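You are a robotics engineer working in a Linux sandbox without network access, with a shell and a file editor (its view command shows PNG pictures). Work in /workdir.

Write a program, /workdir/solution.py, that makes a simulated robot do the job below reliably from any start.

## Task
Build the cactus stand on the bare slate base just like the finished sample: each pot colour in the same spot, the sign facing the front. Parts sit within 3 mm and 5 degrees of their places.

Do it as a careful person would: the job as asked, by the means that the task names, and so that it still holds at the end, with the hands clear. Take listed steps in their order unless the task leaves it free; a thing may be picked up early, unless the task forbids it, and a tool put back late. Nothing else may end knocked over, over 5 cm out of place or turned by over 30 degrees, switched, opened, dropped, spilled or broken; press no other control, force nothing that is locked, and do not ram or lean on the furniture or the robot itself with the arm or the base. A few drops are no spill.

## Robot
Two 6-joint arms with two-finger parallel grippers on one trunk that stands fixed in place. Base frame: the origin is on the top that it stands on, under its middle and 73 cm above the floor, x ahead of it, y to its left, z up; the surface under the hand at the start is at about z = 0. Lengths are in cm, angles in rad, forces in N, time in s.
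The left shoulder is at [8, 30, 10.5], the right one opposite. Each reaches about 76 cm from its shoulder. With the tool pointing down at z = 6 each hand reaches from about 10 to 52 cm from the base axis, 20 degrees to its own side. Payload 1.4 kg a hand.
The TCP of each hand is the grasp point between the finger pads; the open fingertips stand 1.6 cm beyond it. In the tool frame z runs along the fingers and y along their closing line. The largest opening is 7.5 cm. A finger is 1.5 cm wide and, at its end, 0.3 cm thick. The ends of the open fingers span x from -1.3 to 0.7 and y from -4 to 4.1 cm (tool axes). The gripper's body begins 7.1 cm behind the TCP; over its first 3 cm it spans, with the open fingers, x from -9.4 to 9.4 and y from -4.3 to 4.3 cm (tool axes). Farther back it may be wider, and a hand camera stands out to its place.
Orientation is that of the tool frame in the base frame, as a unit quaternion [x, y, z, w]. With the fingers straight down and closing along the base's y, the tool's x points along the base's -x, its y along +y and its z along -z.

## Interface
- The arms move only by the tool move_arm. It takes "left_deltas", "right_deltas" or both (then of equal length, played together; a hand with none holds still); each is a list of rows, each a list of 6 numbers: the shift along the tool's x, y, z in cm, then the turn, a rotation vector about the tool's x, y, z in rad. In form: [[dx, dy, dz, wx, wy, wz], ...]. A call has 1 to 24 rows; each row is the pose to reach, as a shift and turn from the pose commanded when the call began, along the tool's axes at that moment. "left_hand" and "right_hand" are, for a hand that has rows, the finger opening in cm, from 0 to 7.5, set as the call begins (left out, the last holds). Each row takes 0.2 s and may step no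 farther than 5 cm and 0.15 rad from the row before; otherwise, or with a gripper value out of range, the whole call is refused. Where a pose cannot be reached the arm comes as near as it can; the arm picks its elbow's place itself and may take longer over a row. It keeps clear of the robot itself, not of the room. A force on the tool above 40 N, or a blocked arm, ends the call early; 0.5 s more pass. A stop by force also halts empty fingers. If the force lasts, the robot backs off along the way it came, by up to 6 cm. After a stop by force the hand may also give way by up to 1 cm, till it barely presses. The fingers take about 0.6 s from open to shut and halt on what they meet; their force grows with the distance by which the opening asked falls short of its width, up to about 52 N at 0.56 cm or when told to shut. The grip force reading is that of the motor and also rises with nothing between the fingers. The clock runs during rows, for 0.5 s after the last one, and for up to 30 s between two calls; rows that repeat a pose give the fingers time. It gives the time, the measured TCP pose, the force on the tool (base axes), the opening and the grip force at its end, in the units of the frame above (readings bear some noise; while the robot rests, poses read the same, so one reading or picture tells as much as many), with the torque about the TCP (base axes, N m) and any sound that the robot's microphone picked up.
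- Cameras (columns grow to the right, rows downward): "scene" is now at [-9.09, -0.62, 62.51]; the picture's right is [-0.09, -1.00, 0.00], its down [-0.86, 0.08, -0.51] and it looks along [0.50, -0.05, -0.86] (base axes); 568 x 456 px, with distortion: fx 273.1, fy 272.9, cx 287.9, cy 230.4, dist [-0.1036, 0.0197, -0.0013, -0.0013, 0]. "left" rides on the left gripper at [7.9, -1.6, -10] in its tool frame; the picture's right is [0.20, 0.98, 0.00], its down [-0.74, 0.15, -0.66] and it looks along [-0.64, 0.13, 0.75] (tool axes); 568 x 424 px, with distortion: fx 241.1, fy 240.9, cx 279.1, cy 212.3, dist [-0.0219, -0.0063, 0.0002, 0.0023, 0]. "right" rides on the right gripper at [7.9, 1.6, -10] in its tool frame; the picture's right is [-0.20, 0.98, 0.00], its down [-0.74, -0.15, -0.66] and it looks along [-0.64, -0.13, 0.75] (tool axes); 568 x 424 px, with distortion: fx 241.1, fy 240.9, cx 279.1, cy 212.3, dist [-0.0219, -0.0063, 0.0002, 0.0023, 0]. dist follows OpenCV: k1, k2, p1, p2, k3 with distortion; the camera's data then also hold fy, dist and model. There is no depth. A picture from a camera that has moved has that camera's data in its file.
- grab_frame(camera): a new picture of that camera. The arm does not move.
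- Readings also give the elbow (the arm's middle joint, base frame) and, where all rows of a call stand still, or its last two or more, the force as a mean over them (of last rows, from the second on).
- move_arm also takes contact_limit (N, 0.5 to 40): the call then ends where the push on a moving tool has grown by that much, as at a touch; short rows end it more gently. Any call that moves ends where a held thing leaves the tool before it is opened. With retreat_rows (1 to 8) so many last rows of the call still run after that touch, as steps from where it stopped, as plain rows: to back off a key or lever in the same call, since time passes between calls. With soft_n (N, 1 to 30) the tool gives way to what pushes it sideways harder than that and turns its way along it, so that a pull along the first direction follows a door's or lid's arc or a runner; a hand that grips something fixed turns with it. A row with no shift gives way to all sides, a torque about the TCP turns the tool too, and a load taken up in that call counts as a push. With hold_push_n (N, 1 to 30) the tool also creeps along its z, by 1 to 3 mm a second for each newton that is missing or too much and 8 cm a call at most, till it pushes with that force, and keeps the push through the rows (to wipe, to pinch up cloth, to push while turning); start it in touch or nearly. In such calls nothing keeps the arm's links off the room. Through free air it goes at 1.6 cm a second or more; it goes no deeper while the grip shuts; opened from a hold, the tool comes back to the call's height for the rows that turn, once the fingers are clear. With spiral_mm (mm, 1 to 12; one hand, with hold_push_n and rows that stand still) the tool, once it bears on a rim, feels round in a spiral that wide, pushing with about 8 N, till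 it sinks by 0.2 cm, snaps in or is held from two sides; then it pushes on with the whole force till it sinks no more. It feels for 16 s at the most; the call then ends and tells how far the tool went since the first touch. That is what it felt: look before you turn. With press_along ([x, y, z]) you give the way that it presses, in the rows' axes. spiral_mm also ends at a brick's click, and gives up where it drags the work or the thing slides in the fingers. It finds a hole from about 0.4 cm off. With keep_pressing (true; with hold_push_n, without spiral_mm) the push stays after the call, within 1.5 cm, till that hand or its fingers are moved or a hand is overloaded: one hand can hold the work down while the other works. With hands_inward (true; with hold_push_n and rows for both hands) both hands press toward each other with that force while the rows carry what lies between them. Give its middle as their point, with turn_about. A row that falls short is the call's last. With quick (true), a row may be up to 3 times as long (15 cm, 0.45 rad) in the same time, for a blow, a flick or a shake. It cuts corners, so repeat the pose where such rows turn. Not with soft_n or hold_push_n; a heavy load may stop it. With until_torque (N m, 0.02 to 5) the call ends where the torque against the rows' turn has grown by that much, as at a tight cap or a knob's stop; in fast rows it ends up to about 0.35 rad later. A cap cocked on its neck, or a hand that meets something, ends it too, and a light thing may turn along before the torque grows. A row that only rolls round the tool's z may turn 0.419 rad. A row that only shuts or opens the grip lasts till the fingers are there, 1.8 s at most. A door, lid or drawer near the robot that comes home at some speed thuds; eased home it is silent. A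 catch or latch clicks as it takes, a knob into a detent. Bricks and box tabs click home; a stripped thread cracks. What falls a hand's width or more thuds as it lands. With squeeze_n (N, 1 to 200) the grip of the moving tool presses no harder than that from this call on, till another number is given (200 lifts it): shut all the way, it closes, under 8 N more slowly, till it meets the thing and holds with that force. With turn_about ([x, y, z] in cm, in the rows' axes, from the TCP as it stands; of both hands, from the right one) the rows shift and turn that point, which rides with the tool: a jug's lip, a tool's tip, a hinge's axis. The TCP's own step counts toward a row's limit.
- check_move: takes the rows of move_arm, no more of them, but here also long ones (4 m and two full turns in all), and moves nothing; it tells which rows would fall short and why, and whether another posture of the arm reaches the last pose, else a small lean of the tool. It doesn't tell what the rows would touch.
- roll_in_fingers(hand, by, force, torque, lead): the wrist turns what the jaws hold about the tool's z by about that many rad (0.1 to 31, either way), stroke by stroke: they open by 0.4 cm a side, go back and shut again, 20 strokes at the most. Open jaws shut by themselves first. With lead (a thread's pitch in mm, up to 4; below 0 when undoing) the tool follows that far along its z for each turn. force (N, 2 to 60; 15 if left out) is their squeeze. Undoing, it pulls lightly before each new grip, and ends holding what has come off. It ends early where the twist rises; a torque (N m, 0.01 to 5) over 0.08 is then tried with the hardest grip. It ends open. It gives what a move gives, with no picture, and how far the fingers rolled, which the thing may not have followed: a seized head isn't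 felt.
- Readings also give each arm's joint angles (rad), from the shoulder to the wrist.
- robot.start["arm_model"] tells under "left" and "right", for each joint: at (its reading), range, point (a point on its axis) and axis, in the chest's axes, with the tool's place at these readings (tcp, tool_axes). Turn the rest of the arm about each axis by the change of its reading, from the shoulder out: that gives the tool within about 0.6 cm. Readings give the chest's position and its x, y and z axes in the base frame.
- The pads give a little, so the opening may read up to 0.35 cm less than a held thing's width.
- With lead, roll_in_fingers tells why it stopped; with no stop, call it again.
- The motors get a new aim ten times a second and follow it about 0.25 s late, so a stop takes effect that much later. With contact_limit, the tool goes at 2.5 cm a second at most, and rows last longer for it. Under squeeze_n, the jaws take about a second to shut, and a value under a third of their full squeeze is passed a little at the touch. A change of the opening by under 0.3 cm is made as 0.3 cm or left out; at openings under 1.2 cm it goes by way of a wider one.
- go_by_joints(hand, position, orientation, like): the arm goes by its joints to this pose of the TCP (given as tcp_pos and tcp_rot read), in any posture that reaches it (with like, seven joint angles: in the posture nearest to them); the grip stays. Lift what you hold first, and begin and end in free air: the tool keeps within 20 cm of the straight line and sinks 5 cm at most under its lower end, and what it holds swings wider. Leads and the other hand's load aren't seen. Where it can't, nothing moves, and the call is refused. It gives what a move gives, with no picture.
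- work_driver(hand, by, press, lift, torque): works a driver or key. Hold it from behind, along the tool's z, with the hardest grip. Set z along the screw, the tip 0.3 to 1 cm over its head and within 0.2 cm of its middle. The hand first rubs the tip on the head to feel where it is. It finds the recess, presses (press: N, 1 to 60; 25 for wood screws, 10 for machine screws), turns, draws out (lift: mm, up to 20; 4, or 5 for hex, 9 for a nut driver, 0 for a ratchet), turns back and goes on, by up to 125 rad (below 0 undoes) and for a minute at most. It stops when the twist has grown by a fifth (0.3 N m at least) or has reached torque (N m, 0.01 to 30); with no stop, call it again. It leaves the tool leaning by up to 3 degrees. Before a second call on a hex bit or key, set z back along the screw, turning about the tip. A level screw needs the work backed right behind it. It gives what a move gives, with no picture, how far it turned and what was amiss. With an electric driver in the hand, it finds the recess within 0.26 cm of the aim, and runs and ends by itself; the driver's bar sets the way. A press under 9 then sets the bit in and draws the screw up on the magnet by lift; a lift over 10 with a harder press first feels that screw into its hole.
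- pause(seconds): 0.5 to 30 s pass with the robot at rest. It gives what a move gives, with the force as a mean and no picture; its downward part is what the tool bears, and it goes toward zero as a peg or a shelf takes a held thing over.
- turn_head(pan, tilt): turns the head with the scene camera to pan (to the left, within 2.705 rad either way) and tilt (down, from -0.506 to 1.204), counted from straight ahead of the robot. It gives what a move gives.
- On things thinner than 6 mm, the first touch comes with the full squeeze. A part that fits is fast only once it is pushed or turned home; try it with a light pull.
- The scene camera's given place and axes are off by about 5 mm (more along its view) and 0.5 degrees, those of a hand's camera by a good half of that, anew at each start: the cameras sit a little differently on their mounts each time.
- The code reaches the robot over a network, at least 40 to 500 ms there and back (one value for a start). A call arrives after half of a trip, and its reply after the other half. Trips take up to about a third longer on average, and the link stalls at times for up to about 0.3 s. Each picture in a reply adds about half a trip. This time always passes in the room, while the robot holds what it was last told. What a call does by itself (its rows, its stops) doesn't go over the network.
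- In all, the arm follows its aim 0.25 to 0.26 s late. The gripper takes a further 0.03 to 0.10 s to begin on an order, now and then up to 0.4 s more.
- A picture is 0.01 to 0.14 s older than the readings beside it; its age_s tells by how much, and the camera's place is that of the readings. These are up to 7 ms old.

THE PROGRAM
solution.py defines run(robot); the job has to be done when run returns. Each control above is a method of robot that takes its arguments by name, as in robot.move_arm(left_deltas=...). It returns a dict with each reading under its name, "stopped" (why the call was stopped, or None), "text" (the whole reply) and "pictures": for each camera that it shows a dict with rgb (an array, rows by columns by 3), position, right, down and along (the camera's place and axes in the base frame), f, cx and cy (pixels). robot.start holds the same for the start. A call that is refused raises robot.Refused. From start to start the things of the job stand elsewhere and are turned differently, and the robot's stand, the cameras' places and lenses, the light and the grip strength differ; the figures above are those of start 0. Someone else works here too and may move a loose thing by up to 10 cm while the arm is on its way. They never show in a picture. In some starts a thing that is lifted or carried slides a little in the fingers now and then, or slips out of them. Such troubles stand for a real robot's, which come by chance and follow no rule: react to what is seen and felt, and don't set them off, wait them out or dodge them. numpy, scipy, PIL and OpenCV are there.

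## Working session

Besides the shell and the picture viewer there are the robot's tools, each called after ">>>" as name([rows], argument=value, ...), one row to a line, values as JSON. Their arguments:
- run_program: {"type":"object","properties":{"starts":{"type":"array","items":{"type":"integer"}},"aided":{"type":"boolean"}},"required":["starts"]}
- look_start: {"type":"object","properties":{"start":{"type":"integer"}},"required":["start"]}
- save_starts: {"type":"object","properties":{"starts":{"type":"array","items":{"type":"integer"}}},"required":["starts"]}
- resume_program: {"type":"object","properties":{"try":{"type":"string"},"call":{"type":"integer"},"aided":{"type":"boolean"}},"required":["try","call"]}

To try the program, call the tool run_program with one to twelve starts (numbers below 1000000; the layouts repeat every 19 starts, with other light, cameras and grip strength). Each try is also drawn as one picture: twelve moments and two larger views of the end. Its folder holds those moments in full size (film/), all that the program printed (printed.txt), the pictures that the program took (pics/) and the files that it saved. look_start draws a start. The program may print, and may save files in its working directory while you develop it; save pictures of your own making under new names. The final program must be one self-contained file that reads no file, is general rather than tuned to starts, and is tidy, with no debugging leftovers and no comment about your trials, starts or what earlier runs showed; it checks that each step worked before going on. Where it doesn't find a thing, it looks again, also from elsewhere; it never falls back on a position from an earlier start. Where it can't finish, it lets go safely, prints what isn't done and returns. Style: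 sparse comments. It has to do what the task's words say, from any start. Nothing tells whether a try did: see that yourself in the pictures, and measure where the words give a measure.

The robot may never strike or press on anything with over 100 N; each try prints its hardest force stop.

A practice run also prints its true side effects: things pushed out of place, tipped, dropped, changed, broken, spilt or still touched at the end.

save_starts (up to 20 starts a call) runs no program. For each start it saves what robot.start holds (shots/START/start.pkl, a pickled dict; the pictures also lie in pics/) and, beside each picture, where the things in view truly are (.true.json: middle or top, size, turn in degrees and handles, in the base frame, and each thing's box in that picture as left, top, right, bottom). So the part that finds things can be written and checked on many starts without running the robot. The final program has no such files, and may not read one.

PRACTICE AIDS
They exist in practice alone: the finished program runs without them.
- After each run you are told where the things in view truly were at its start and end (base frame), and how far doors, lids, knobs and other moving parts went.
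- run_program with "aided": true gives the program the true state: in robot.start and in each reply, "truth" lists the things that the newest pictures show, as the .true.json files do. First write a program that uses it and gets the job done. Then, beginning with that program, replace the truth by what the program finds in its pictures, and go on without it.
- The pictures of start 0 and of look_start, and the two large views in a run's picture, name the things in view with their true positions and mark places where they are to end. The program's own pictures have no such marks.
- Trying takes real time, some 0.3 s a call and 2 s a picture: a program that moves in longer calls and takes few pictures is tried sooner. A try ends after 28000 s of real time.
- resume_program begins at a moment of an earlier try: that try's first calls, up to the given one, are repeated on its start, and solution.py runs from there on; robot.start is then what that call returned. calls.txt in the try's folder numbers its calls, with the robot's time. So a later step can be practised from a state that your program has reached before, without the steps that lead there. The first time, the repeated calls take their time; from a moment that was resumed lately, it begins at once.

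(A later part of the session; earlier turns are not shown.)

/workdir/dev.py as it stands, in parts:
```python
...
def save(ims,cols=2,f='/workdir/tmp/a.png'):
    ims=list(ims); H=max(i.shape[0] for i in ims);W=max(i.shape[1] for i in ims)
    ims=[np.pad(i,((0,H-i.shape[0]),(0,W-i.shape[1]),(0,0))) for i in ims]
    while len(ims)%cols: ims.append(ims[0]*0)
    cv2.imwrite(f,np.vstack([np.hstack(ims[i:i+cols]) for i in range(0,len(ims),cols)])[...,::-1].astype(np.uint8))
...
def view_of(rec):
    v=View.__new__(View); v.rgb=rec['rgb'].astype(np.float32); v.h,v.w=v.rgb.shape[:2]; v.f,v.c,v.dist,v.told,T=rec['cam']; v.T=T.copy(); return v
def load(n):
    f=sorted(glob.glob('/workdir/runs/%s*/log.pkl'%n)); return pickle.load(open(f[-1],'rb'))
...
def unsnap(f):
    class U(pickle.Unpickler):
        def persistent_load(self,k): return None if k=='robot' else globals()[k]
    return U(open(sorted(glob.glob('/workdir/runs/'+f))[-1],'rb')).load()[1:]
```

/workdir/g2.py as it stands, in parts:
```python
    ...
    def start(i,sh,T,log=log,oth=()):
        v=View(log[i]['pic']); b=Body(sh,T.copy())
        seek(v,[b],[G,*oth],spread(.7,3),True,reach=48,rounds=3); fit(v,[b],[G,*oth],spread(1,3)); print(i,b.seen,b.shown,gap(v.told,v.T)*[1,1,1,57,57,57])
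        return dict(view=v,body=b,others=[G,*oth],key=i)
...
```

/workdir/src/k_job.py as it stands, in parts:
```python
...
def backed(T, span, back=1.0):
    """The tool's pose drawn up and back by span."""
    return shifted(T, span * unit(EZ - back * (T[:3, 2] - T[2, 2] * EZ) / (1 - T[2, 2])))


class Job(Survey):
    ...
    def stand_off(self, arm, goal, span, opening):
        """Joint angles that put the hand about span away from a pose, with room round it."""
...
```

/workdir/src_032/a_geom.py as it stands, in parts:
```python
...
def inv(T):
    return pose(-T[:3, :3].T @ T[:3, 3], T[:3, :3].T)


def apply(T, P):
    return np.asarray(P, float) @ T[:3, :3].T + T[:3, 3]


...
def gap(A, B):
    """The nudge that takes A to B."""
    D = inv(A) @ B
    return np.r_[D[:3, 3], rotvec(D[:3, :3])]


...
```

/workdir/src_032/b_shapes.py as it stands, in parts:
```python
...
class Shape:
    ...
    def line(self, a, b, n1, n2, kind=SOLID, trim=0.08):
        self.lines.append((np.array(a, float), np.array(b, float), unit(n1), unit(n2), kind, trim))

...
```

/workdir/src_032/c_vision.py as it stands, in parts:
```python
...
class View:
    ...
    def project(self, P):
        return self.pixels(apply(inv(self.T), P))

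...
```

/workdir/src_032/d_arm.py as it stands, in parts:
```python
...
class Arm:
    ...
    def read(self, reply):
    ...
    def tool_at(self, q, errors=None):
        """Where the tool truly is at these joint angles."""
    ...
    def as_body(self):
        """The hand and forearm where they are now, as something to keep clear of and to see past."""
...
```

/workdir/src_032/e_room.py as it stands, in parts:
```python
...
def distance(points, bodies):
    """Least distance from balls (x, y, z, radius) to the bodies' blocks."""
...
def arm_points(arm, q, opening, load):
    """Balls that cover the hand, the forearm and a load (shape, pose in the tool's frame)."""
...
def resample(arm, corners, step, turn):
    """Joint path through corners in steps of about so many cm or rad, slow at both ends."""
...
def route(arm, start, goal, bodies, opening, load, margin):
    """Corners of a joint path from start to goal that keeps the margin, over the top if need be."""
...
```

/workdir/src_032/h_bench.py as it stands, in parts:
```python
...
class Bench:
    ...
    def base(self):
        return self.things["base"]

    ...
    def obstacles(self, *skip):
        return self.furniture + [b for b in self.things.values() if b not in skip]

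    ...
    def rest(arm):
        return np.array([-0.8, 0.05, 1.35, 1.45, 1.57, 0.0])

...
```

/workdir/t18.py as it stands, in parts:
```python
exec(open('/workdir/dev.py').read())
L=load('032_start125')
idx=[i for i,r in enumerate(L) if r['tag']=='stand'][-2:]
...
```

View /workdir/tmp/a.png

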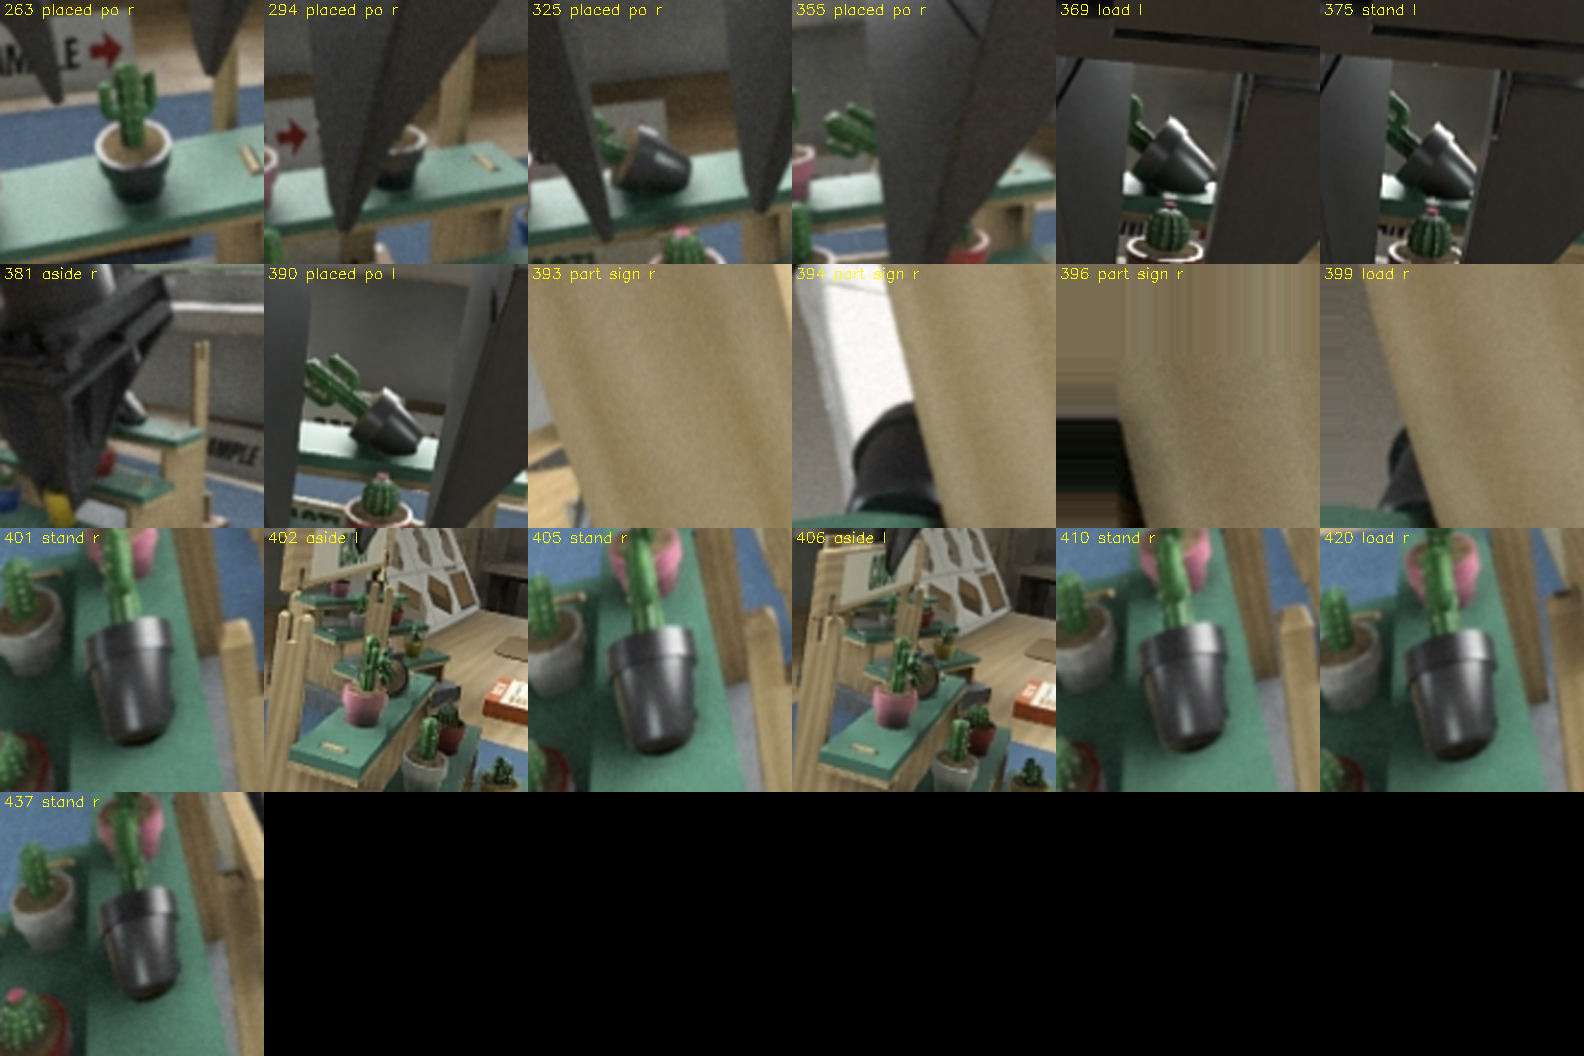

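```bash
cd /workdir && sed -n 302,331p runs/032_start125/log.txt | cut -c1-150; cat > t25.py <<'EOF'
exec(open('/workdir/dev.py').read())
L=load('032_start125')
idx=[i for i in range(304,325) if L[i]['tag'] in('stand','aside')]
ims=[]
for i in idx:
    r=L[i]; v=view_of(r); base=[T for n,T,_,_,_ in r['bodies'] if n=='base'][0]
    uv=v.project(apply(base,[1.5,-2.4,10]))
    im=cv2.getRectSubPix(r['rgb'],(170,190),tuple(map(float,uv)))[::-1,::-1]; im=cv2.resize(im,None,fx=2.2,fy=2.2,interpolation=cv2.INTER_CUBIC)
    cv2.putText(im,f"{i} {r['tag'][:9]} {r['arm'][0]}",(3,14),0,.5,(255,255,0),1); ims.append((255*(im/255)**.75).astype(np.uint8))
    if r['tag']=='stand': print(i,gap(base,r['tool'])[:3], (inv(base)@r['tool'])[:3,2], (inv(base)@r['tool'])[:3,1])
save(ims,4)
EOF
python t25.py
```

```text
296 plan ('pot', 1, -1) pot 9 r cost=0.92 lean=24. turn=0.
297 part pot 9 r score=0.74 d=[-0.29,0.44,-0.12,0.,-0.01,-0.] n=121.
298 part pot 9 r score=0.8 d=[-0.14,-0.15,-0.04,0.,-0.,-0.] n=122.
299 settle r k=1. e=[-0.02,-0.05,-0.06,-0.32,0.12,0.41]
300 part pot 9 r score=0.8 d=[0.1,0.1,0.1,-0.,-0.,-0.] n=122.
301 settle r k=2. e=[-0.01,-0.05,0.05,-0.11,-0.14,0.78]
302 grip r w=1.92 e=[-0.01,-0.05,0.05,-0.11,-0.14,0.78] f=[-0.1,-1.1,0.3]
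303 load r score=0.82 loose=5. d=[-0.,-0.07,0.02,-0.35,0.56,-0.] n=73. w=1.92
304 load r score=0.76 loose=5. d=[-0.04,-0.06,-0.02,-0.35,1.,-0.] n=72. w=1.92
305 stand r score=0.87 d=[-0.29,-0.12,-0.04,-0.32,0.27,-0.13] sd=[0.05,0.04,0.02] lean=[0.01,0.11]
306 aside l score=0.55 s2=0.86 d=[-0.06,-0.,0.03,-0.02,0.02,-0.] sd=[0.05,0.06,0.05] n=53.
307 snapshot 542 hover 
308 load r score=0.71 loose=5. d=[-0.01,-0.04,0.01,-0.05,0.5,0.] n=76. w=1.92
309 stand r score=0.83 d=[-0.1,-0.07,-0.06,-0.04,0.09,0.12] sd=[0.04,0.03,0.02] lean=[0.03,0.02]
310 aside l score=0.75 s2=0.83 d=[-0.23,-0.,0.12,-0.05,0.04,0.] sd=[0.05,0.06,0.05] n=63.
311 settle r k=0. e=[0.32,0.05,0.05,0.01,-0.69,0.22]
312 settle r k=1. e=[0.05,0.,0.02,-0.03,-0.11,0.37]
313 load r score=0.71 loose=5. d=[0.01,-0.06,0.02,-0.34,-0.07,0.] n=79. w=1.92
314 stand r score=0.86 d=[-0.05,-0.03,-0.02,-0.02,0.04,-0.] sd=[0.04,0.03,0.02] lean=[0.04,-0.03]
315 aside l score=0.81 s2=0.83 d=[-0.02,-0.,0.03,-0.02,0.02,-0.] sd=[0.05,0.06,0.05] n=58.
316 settle r k=0. e=[0.02,-0.01,-0.05,0.22,-0.03,0.37]
317 aligned r e=[0.01,0.03,0.8,0.03,-0.4,-0.37] f=[-1.1,-0.2,1.2]
318 tap r e=[0.03,0.01,0.31,-0.45,0.22,-0.38] f=[0.,-0.4,0.8]
319 tap r e=[-0.,-0.,0.13,-0.64,0.54,-0.38] f=[0.7,-0.9,2.3]
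320 load r score=0.84 loose=5. d=[-0.02,-0.05,-0.02,-0.07,0.27,0.] n=61. w=1.92
321 stand r score=0.82 d=[0.07,0.05,0.01,0.14,-0.25,0.03] sd=[0.04,0.03,0.02] lean=[-0.09,-0.14]
322 aside l score=0.84 s2=0.84 d=[0.02,0.,-0.,0.01,0.,-0.] sd=[0.05,0.06,0.05] n=45.
323 press r e=[0.01,-0.01,-0.03,-0.4,0.93,-0.4] f=[2.3,2.6,7.3]
324 stand r score=0.87 d=[0.32,0.05,0.05,-0.07,-0.2,-0.1] sd=[0.06,0.05,0.03] lean=[-0.19,-0.01]
325 placed pot 9 r ok=1. score=0.78 d=[-0.03,0.03,0.11,0.03,-0.94,-0.] n=97.
305 [-1.534 -2.397 10.631] [ 0.417  0.012 -0.909] [0.    1.    0.014]
309 [-0.859 -2.45   9.423] [ 0.434  0.003 -0.901] [0.004 1.    0.006]
314 [-0.571 -2.378  9.465] [ 0.443  0.003 -0.896] [0.006 1.    0.007]
321 [-0.544 -2.39   8.656] [ 0.427 -0.008 -0.904] [ 0.007  1.    -0.006]
324 [-1.963 -2.263 12.293] [ 0.425 -0.003 -0.905] [ 0.003  1.    -0.002]
```

View /workdir/tmp/a.png

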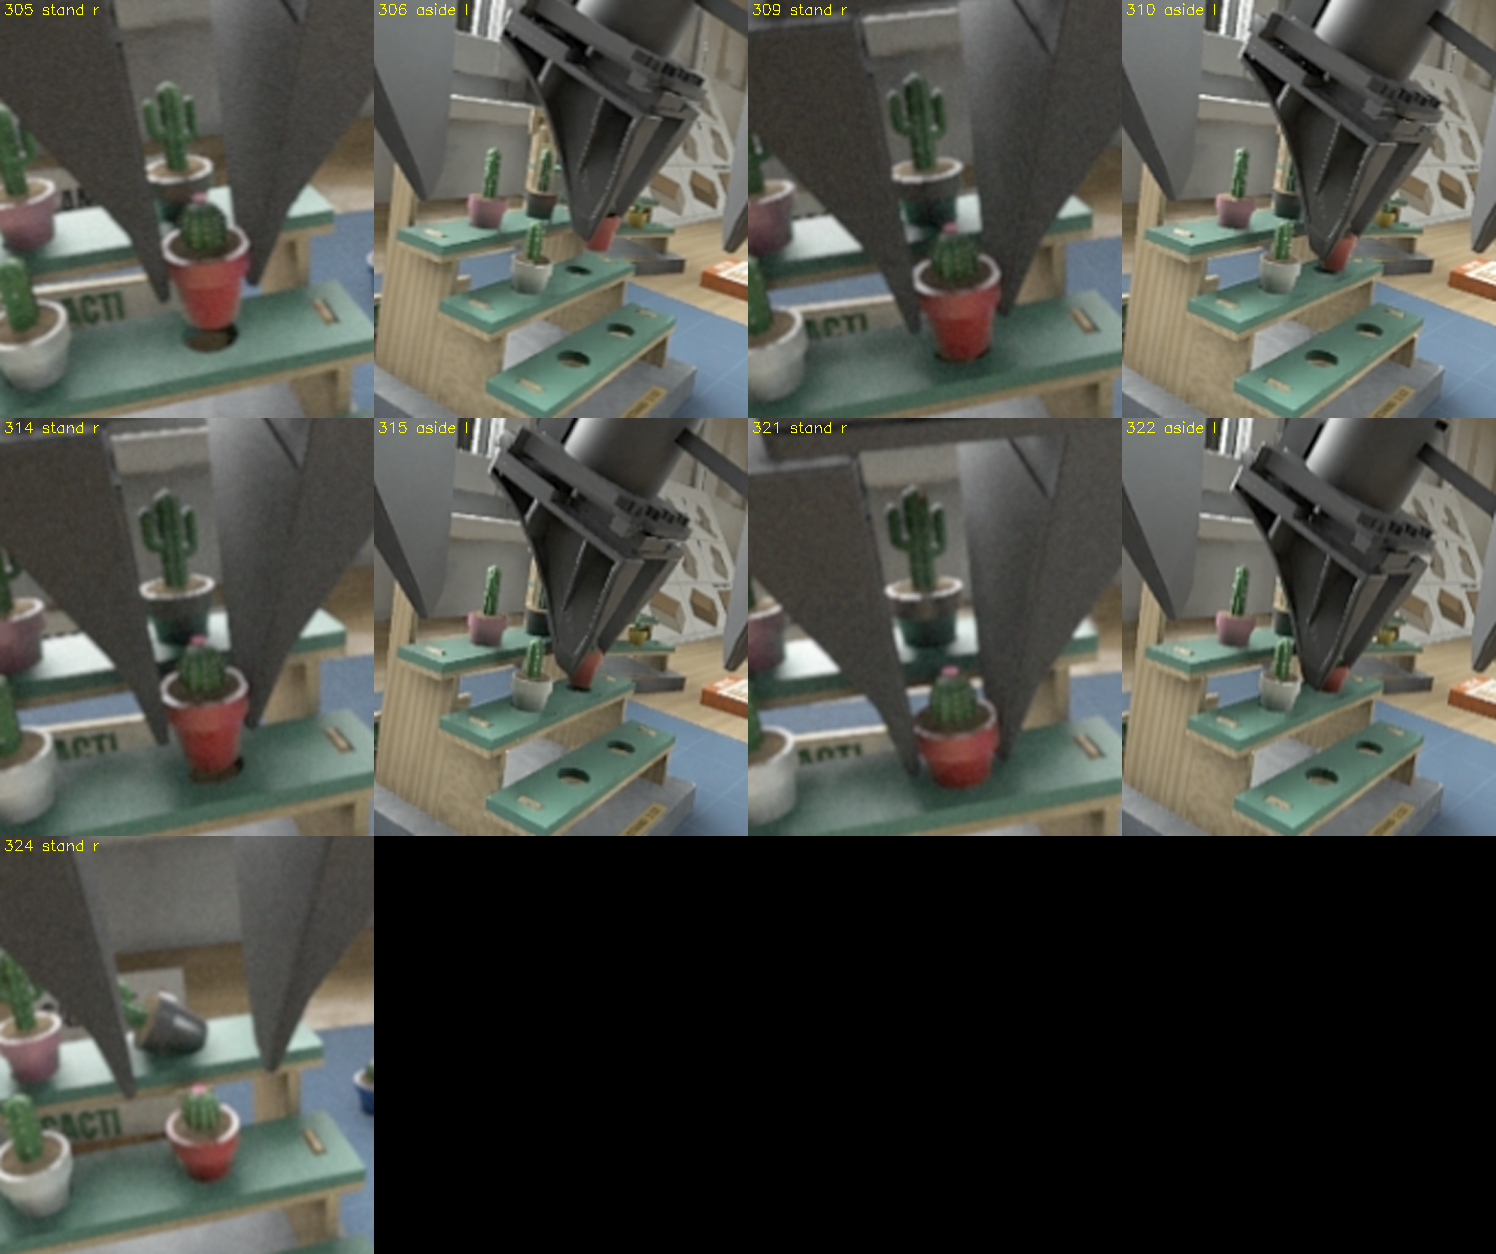

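```bash
cd /workdir && sed -n '552,564p' runs/032_start125/calls.txt; cat > t26.py <<'EOF'
exec(open('/workdir/dev.py').read())
L=load('032_start125')
job,ex=unsnap('032_start125/snap_563*')
pot=job.things['pot 6']; R,Lf=job.right,job.left
def setq(a,r): a.motor=r['motor'].copy(); a.play=r['play'].copy(); a.width=r['width']
setq(R,L[323]); setq(Lf,L[322]); R.width=3.2
def rep(a,path,w):
    for q in path:
        b=arm_points(a,q,w,None); d=np.array([distance(b[k:k+1],[pot]) for k in range(len(b))]); k=d.argmin()
        print(a.name,'tcp',gap(job.base.T,a.tool_at(q))[:3].round(1),'d %.2f'%d[k],'tool pt',apply(inv(a.tool_at(q)),b[k,:3]).round(1),'in pot',apply(inv(pot.T),b[k,:3]).round(1))
p=R.line(backed(R.tool,1.0),pace=.5); rep(R,[R.q]+p,3.2); R.motor=p[-1]; R.play*=0
goal=job.stand_off(R,R.tool,3.0,3.2)
c=route(Lf,Lf.q,job.rest(Lf),job.obstacles()+[R.as_body()],7.5,None,2.0); print(len(c)); rep(Lf,resample(Lf,c,3.5,.11)[:9],7.5)
Lf.motor=job.rest(Lf)
c=route(R,R.q,goal,job.obstacles()+[Lf.as_body()],3.2,None,.3); print(len(c)); rep(R,resample(R,c,3.5,.11),3.2)
EOF
python t26.py
```

```text
552 827.7 s move_arm
553 828.0 s grab_frame
554 828.9 s grab_frame
555 830.7 s move_arm
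556 832.2 s move_arm
557 832.6 s check_move
558 834.0 s move_arm
559 834.9 s check_move
560 839.8 s move_arm
561 840.1 s check_move
562 841.5 s move_arm
563 841.9 s grab_frame
564 844.4 s check_move
right tcp [-0.8 -2.5  8.6] d 1.01 tool pt [-4.4  1.8 -2.5] in pot [-0.9  1.7  4.1]
right tcp [-0.9 -2.5  9. ] d 1.11 tool pt [-4.   1.8 -2.1] in pot [-1.2  1.7  3.9]
right tcp [-1.  -2.5  9.4] d 1.20 tool pt [-4.   1.8 -2.1] in pot [-1.3  1.7  4.3]
right tcp [-1.  -2.5  9.6] d 1.27 tool pt [-3.6  1.7 -1.6] in pot [-1.5  1.7  3.8]
2
left tcp [-7.  13.3 14.8] d 6.00 tool pt [-8.  -6.3 -6.8] in pot [-15.1  11.9  16.6]
left tcp [-4.2 14.9 15.2] d 6.00 tool pt [-8.  -6.2 -6.8] in pot [-11.8  12.8  16.9]
left tcp [-1.6 16.8 15.6] d 6.00 tool pt [-8.  -6.3 -6.8] in pot [-8.6 14.1 17.2]
left tcp [ 0.8 19.  15.9] d 6.00 tool pt [-8.  -6.2 -6.8] in pot [-5.5 15.7 17.6]
left tcp [ 2.9 21.4 16.3] d 6.00 tool pt [-8.  -6.2 -6.8] in pot [-2.6 17.6 17.9]
left tcp [ 4.8 24.  16.7] d 6.00 tool pt [-8.  -6.2 -6.8] in pot [ 0.1 19.9 18.2]
left tcp [ 6.4 26.8 17.1] d 6.00 tool pt [-8.  -6.2 -6.8] in pot [ 2.6 22.4 18.5]
left tcp [ 7.7 29.8 17.6] d 6.00 tool pt [-8.  -6.2 -6.8] in pot [ 4.8 25.2 18.9]
left tcp [ 8.7 32.9 18. ] d 6.00 tool pt [-8.  -6.2 -6.8] in pot [ 6.7 28.2 19.2]
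2
right tcp [-1.2 -2.4 10.6] d 1.55 tool pt [-3.2  1.7 -1.1] in pot [-1.9  1.7  4.2]
right tcp [-1.5 -2.4 11.9] d 2.06 tool pt [-2.2  1.7 -0. ] in pot [-2.6  1.6  4.1]
right tcp [-1.7 -2.4 12.5] d 2.32 tool pt [-2.2  1.7 -0. ] in pot [-2.7  1.6  4.7]
```

```bash
cd /workdir && cp solution.py tmp/sol_032.py && cat > solution.py <<'EOF'
def run(robot):
    for c in ("left", "right"):
        robot.grab_frame(camera=c)
    print(robot.start["text"][:1500])
EOF
```

```text
(no output)
```

>>> resume_program(try="032_start125", call=558)

```text
start 125: the program ran to its end; ended at 835 s after 2 calls; force stops 0; side effects: none; picture: runs/033_start125/film.png
truly, at the start (base frame, cm): bare slate base middle [31.5, -10.8, 0.8], turned -84.0 degrees; stepped side panel middle [44.8, 9.5, 7.2], turned -90.0 degrees; stepped side panel middle [44.8, 4.5, 7.2], turned -90.0 degrees; plant shelf board middle [25.7, 6.2, 0.4], turned 61.0 degrees; plant shelf board middle [35.0, 9.6, 0.4], turned 94.0 degrees; plant shelf board middle [12.7, -2.7, 0.4], turned 127.0 degrees; red-potted cactus middle [12.5, -14.1, 1.5], turned 113.0 degrees; pink-potted cactus middle [14.0, -27.1, 2.3], turned -71.0 degrees; yellow-potted cactus middle [17.0, -22.7, 1.7], turned -82.0 degrees; blue-potted cactus middle [41.9, -22.9, 1.5], turned -78.0 degrees; black-potted cactus middle [43.1, -18.7, 2.3], turned -22.0 degrees; white-potted cactus middle [23.2, -30.6, 2.0], turned -6.0 degrees; little shop sign middle [41.5, -7.5, 1.7], turned -90.0 degrees; white eaves frame middle [42.3, 25.5, 0.4], turned -90.0 degrees; gold finial middle [41.6, 35.5, 1.3], turned 90.0 degrees; finished sample stand middle [46.0, -36.2, 7.5], turned -109.0 degrees
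truly, at the end (base frame, cm): bare slate base middle [31.5, -10.8, 0.8], turned -84.0 degrees; stepped side panel middle [31.5, -4.9, 7.5], turned -84.0 degrees; stepped side panel middle [32.6, -16.5, 7.5], turned -84.0 degrees; plant shelf board middle [34.5, -10.5, 8.8], turned 96.0 degrees; plant shelf board middle [28.2, -11.1, 4.0], turned 96.0 degrees; plant shelf board middle [31.3, -10.8, 6.4], turned 96.0 degrees; red-potted cactus middle [31.5, -13.2, 7.8], turned 91.0 degrees; pink-potted cactus middle [34.3, -8.1, 11.0], turned -50.0 degrees; yellow-potted cactus middle [17.0, -22.7, 1.7], turned -82.0 degrees; blue-potted cactus middle [41.9, -22.9, 1.5], turned -78.0 degrees; black-potted cactus middle [34.6, -11.5, 10.5], turned -63.0 degrees; white-potted cactus middle [31.0, -8.3, 8.3], turned 39.0 degrees; little shop sign middle [41.5, -7.5, 1.7], turned -90.0 degrees; sample card middle [55.0, -8.0, 2.1], turned -90.0 degrees; finished sample stand middle [46.0, -36.2, 7.5], turned -109.0 degrees; glazed roof middle [27.3, 26.0, 3.2], turned -90.0 degrees
truly, parts that move: brown mailer left lid wing turns from 90 (shut) to 0 (open) degrees: 0 at the start, 0 to 0 on the way, 0 at the end
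t: 834.0
left_tcp_pos: [21.96, 0.69, 15.06]
left_tcp_rot: [0.434, 0.813, -0.206, 0.329]
left_contact_force: [2.5, -1.6, 1.5]
left_wrist_torque: [0.03, 0.06, 0.0]
left_gripper_width: 7.49
left_gripper_force: 0.1
left_joint angles: [1.07, -0.309, 0.0, 2.145, 0.506, 1.587, 0.084]
left_elbow: [3.09, 35.3, 35.7]
right_tcp_pos: [30.96, -13.31, 9.27]
right_tcp_rot: [-0.072, 0.976, 0.007, 0.205]
right_contact_force: [1.5, -2.0, -3.3]
right_wrist_torque: [-0.01, -0.09, 0.04]
right_gripper_width: 3.23
right_gripper_force: 0.0
right_joint angles: [0.639, -0.066, 0.0, 2.021, 0.826, 1.775, 0.456]
right_elbow: [6.19, -29.79, 36.79]
right joints allow a turn about the tool's z of: [1.571, -2.618]
chest position: [-0.02, 0.01, 10.49]
chest axes: [[1.0, 0.0, 0.0], [0.0, 1.0, 0.0], [0.0, 0.0, 1.0]]
head pan, tilt: [-0.15, 0.949]
```

>>> resume_program(try="032_start125", call=555)

```text
start 125: the program ran to its end; ended at 832 s after 2 calls; force stops 0; side effects: cs shelf2 is still touched; cs red is still touched; picture: runs/034_start125/film.png
truly, at the start (base frame, cm): bare slate base middle [31.5, -10.8, 0.8], turned -84.0 degrees; stepped side panel middle [44.8, 9.5, 7.2], turned -90.0 degrees; stepped side panel middle [44.8, 4.5, 7.2], turned -90.0 degrees; plant shelf board middle [25.7, 6.2, 0.4], turned 61.0 degrees; plant shelf board middle [35.0, 9.6, 0.4], turned 94.0 degrees; plant shelf board middle [12.7, -2.7, 0.4], turned 127.0 degrees; red-potted cactus middle [12.5, -14.1, 1.5], turned 113.0 degrees; pink-potted cactus middle [14.0, -27.1, 2.3], turned -71.0 degrees; yellow-potted cactus middle [17.0, -22.7, 1.7], turned -82.0 degrees; blue-potted cactus middle [41.9, -22.9, 1.5], turned -78.0 degrees; black-potted cactus middle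 [43.1, -18.7, 2.3], turned -22.0 degrees; white-potted cactus middle [23.2, -30.6, 2.0], turned -6.0 degrees; little shop sign middle [41.5, -7.5, 1.7], turned -90.0 degrees; white eaves frame middle [42.3, 25.5, 0.4], turned -90.0 degrees; gold finial middle [41.6, 35.5, 1.3], turned 90.0 degrees; finished sample stand middle [46.0, -36.2, 7.5], turned -109.0 degrees
truly, at the end (base frame, cm): bare slate base middle [31.5, -10.8, 0.8], turned -84.0 degrees; stepped side panel middle [31.5, -4.9, 7.5], turned -84.0 degrees; stepped side panel middle [32.6, -16.5, 7.5], turned -84.0 degrees; plant shelf board middle [34.5, -10.5, 8.8], turned 96.0 degrees; plant shelf board middle [28.2, -11.1, 4.0], turned 96.0 degrees; plant shelf board middle [31.3, -10.8, 6.4], turned 96.0 degrees; red-potted cactus middle [31.5, -13.2, 7.8], turned 93.0 degrees; pink-potted cactus middle [34.2, -8.1, 11.0], turned -51.0 degrees; yellow-potted cactus middle [17.0, -22.7, 1.7], turned -82.0 degrees; blue-potted cactus middle [41.9, -22.9, 1.5], turned -78.0 degrees; black-potted cactus middle [34.7, -12.8, 11.0], turned -62.0 degrees; white-potted cactus middle [31.0, -8.5, 8.3], turned 39.0 degrees; little shop sign middle [41.5, -7.5, 1.7], turned -90.0 degrees; sample card middle [55.0, -8.0, 2.1], turned -90.0 degrees; finished sample stand middle [46.0, -36.2, 7.5], turned -109.0 degrees; glazed roof middle [27.3, 26.0, 3.2], turned -90.0 degrees
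truly, parts that move: brown mailer left lid wing turns from 90 (shut) to 0 (open) degrees: 0 at the start, 0 to 0 on the way, 0 at the end
t: 830.7
left_tcp_pos: [21.97, 0.69, 15.07]
left_tcp_rot: [0.433, 0.813, -0.206, 0.33]
left_contact_force: [2.6, -1.7, 1.6]
left_wrist_torque: [0.03, 0.06, 0.0]
left_gripper_width: 7.49
left_gripper_force: 0.1
left_joint angles: [1.07, -0.309, 0.0, 2.145, 0.506, 1.587, 0.084]
left_elbow: [3.09, 35.3, 35.7]
right_tcp_pos: [31.43, -13.3, 8.43]
right_tcp_rot: [-0.07, 0.976, 0.006, 0.205]
right_contact_force: [1.4, -0.9, 1.6]
right_wrist_torque: [0.0, -0.02, 0.0]
right_gripper_width: 1.92
right_gripper_force: 19.5
right_joint angles: [0.63, -0.047, 0.0, 2.039, 0.787, 1.773, 0.449]
right_elbow: [6.59, -29.59, 36.89]
right joints allow a turn about the tool's z of: [1.571, -2.618]
chest position: [-0.02, 0.01, 10.49]
chest axes: [[1.0, 0.0, 0.0], [0.0, 1.0, 0.0], [0.0, 0.0, 1.0]]
head pan, tilt: [-0.15, 0.949]
```

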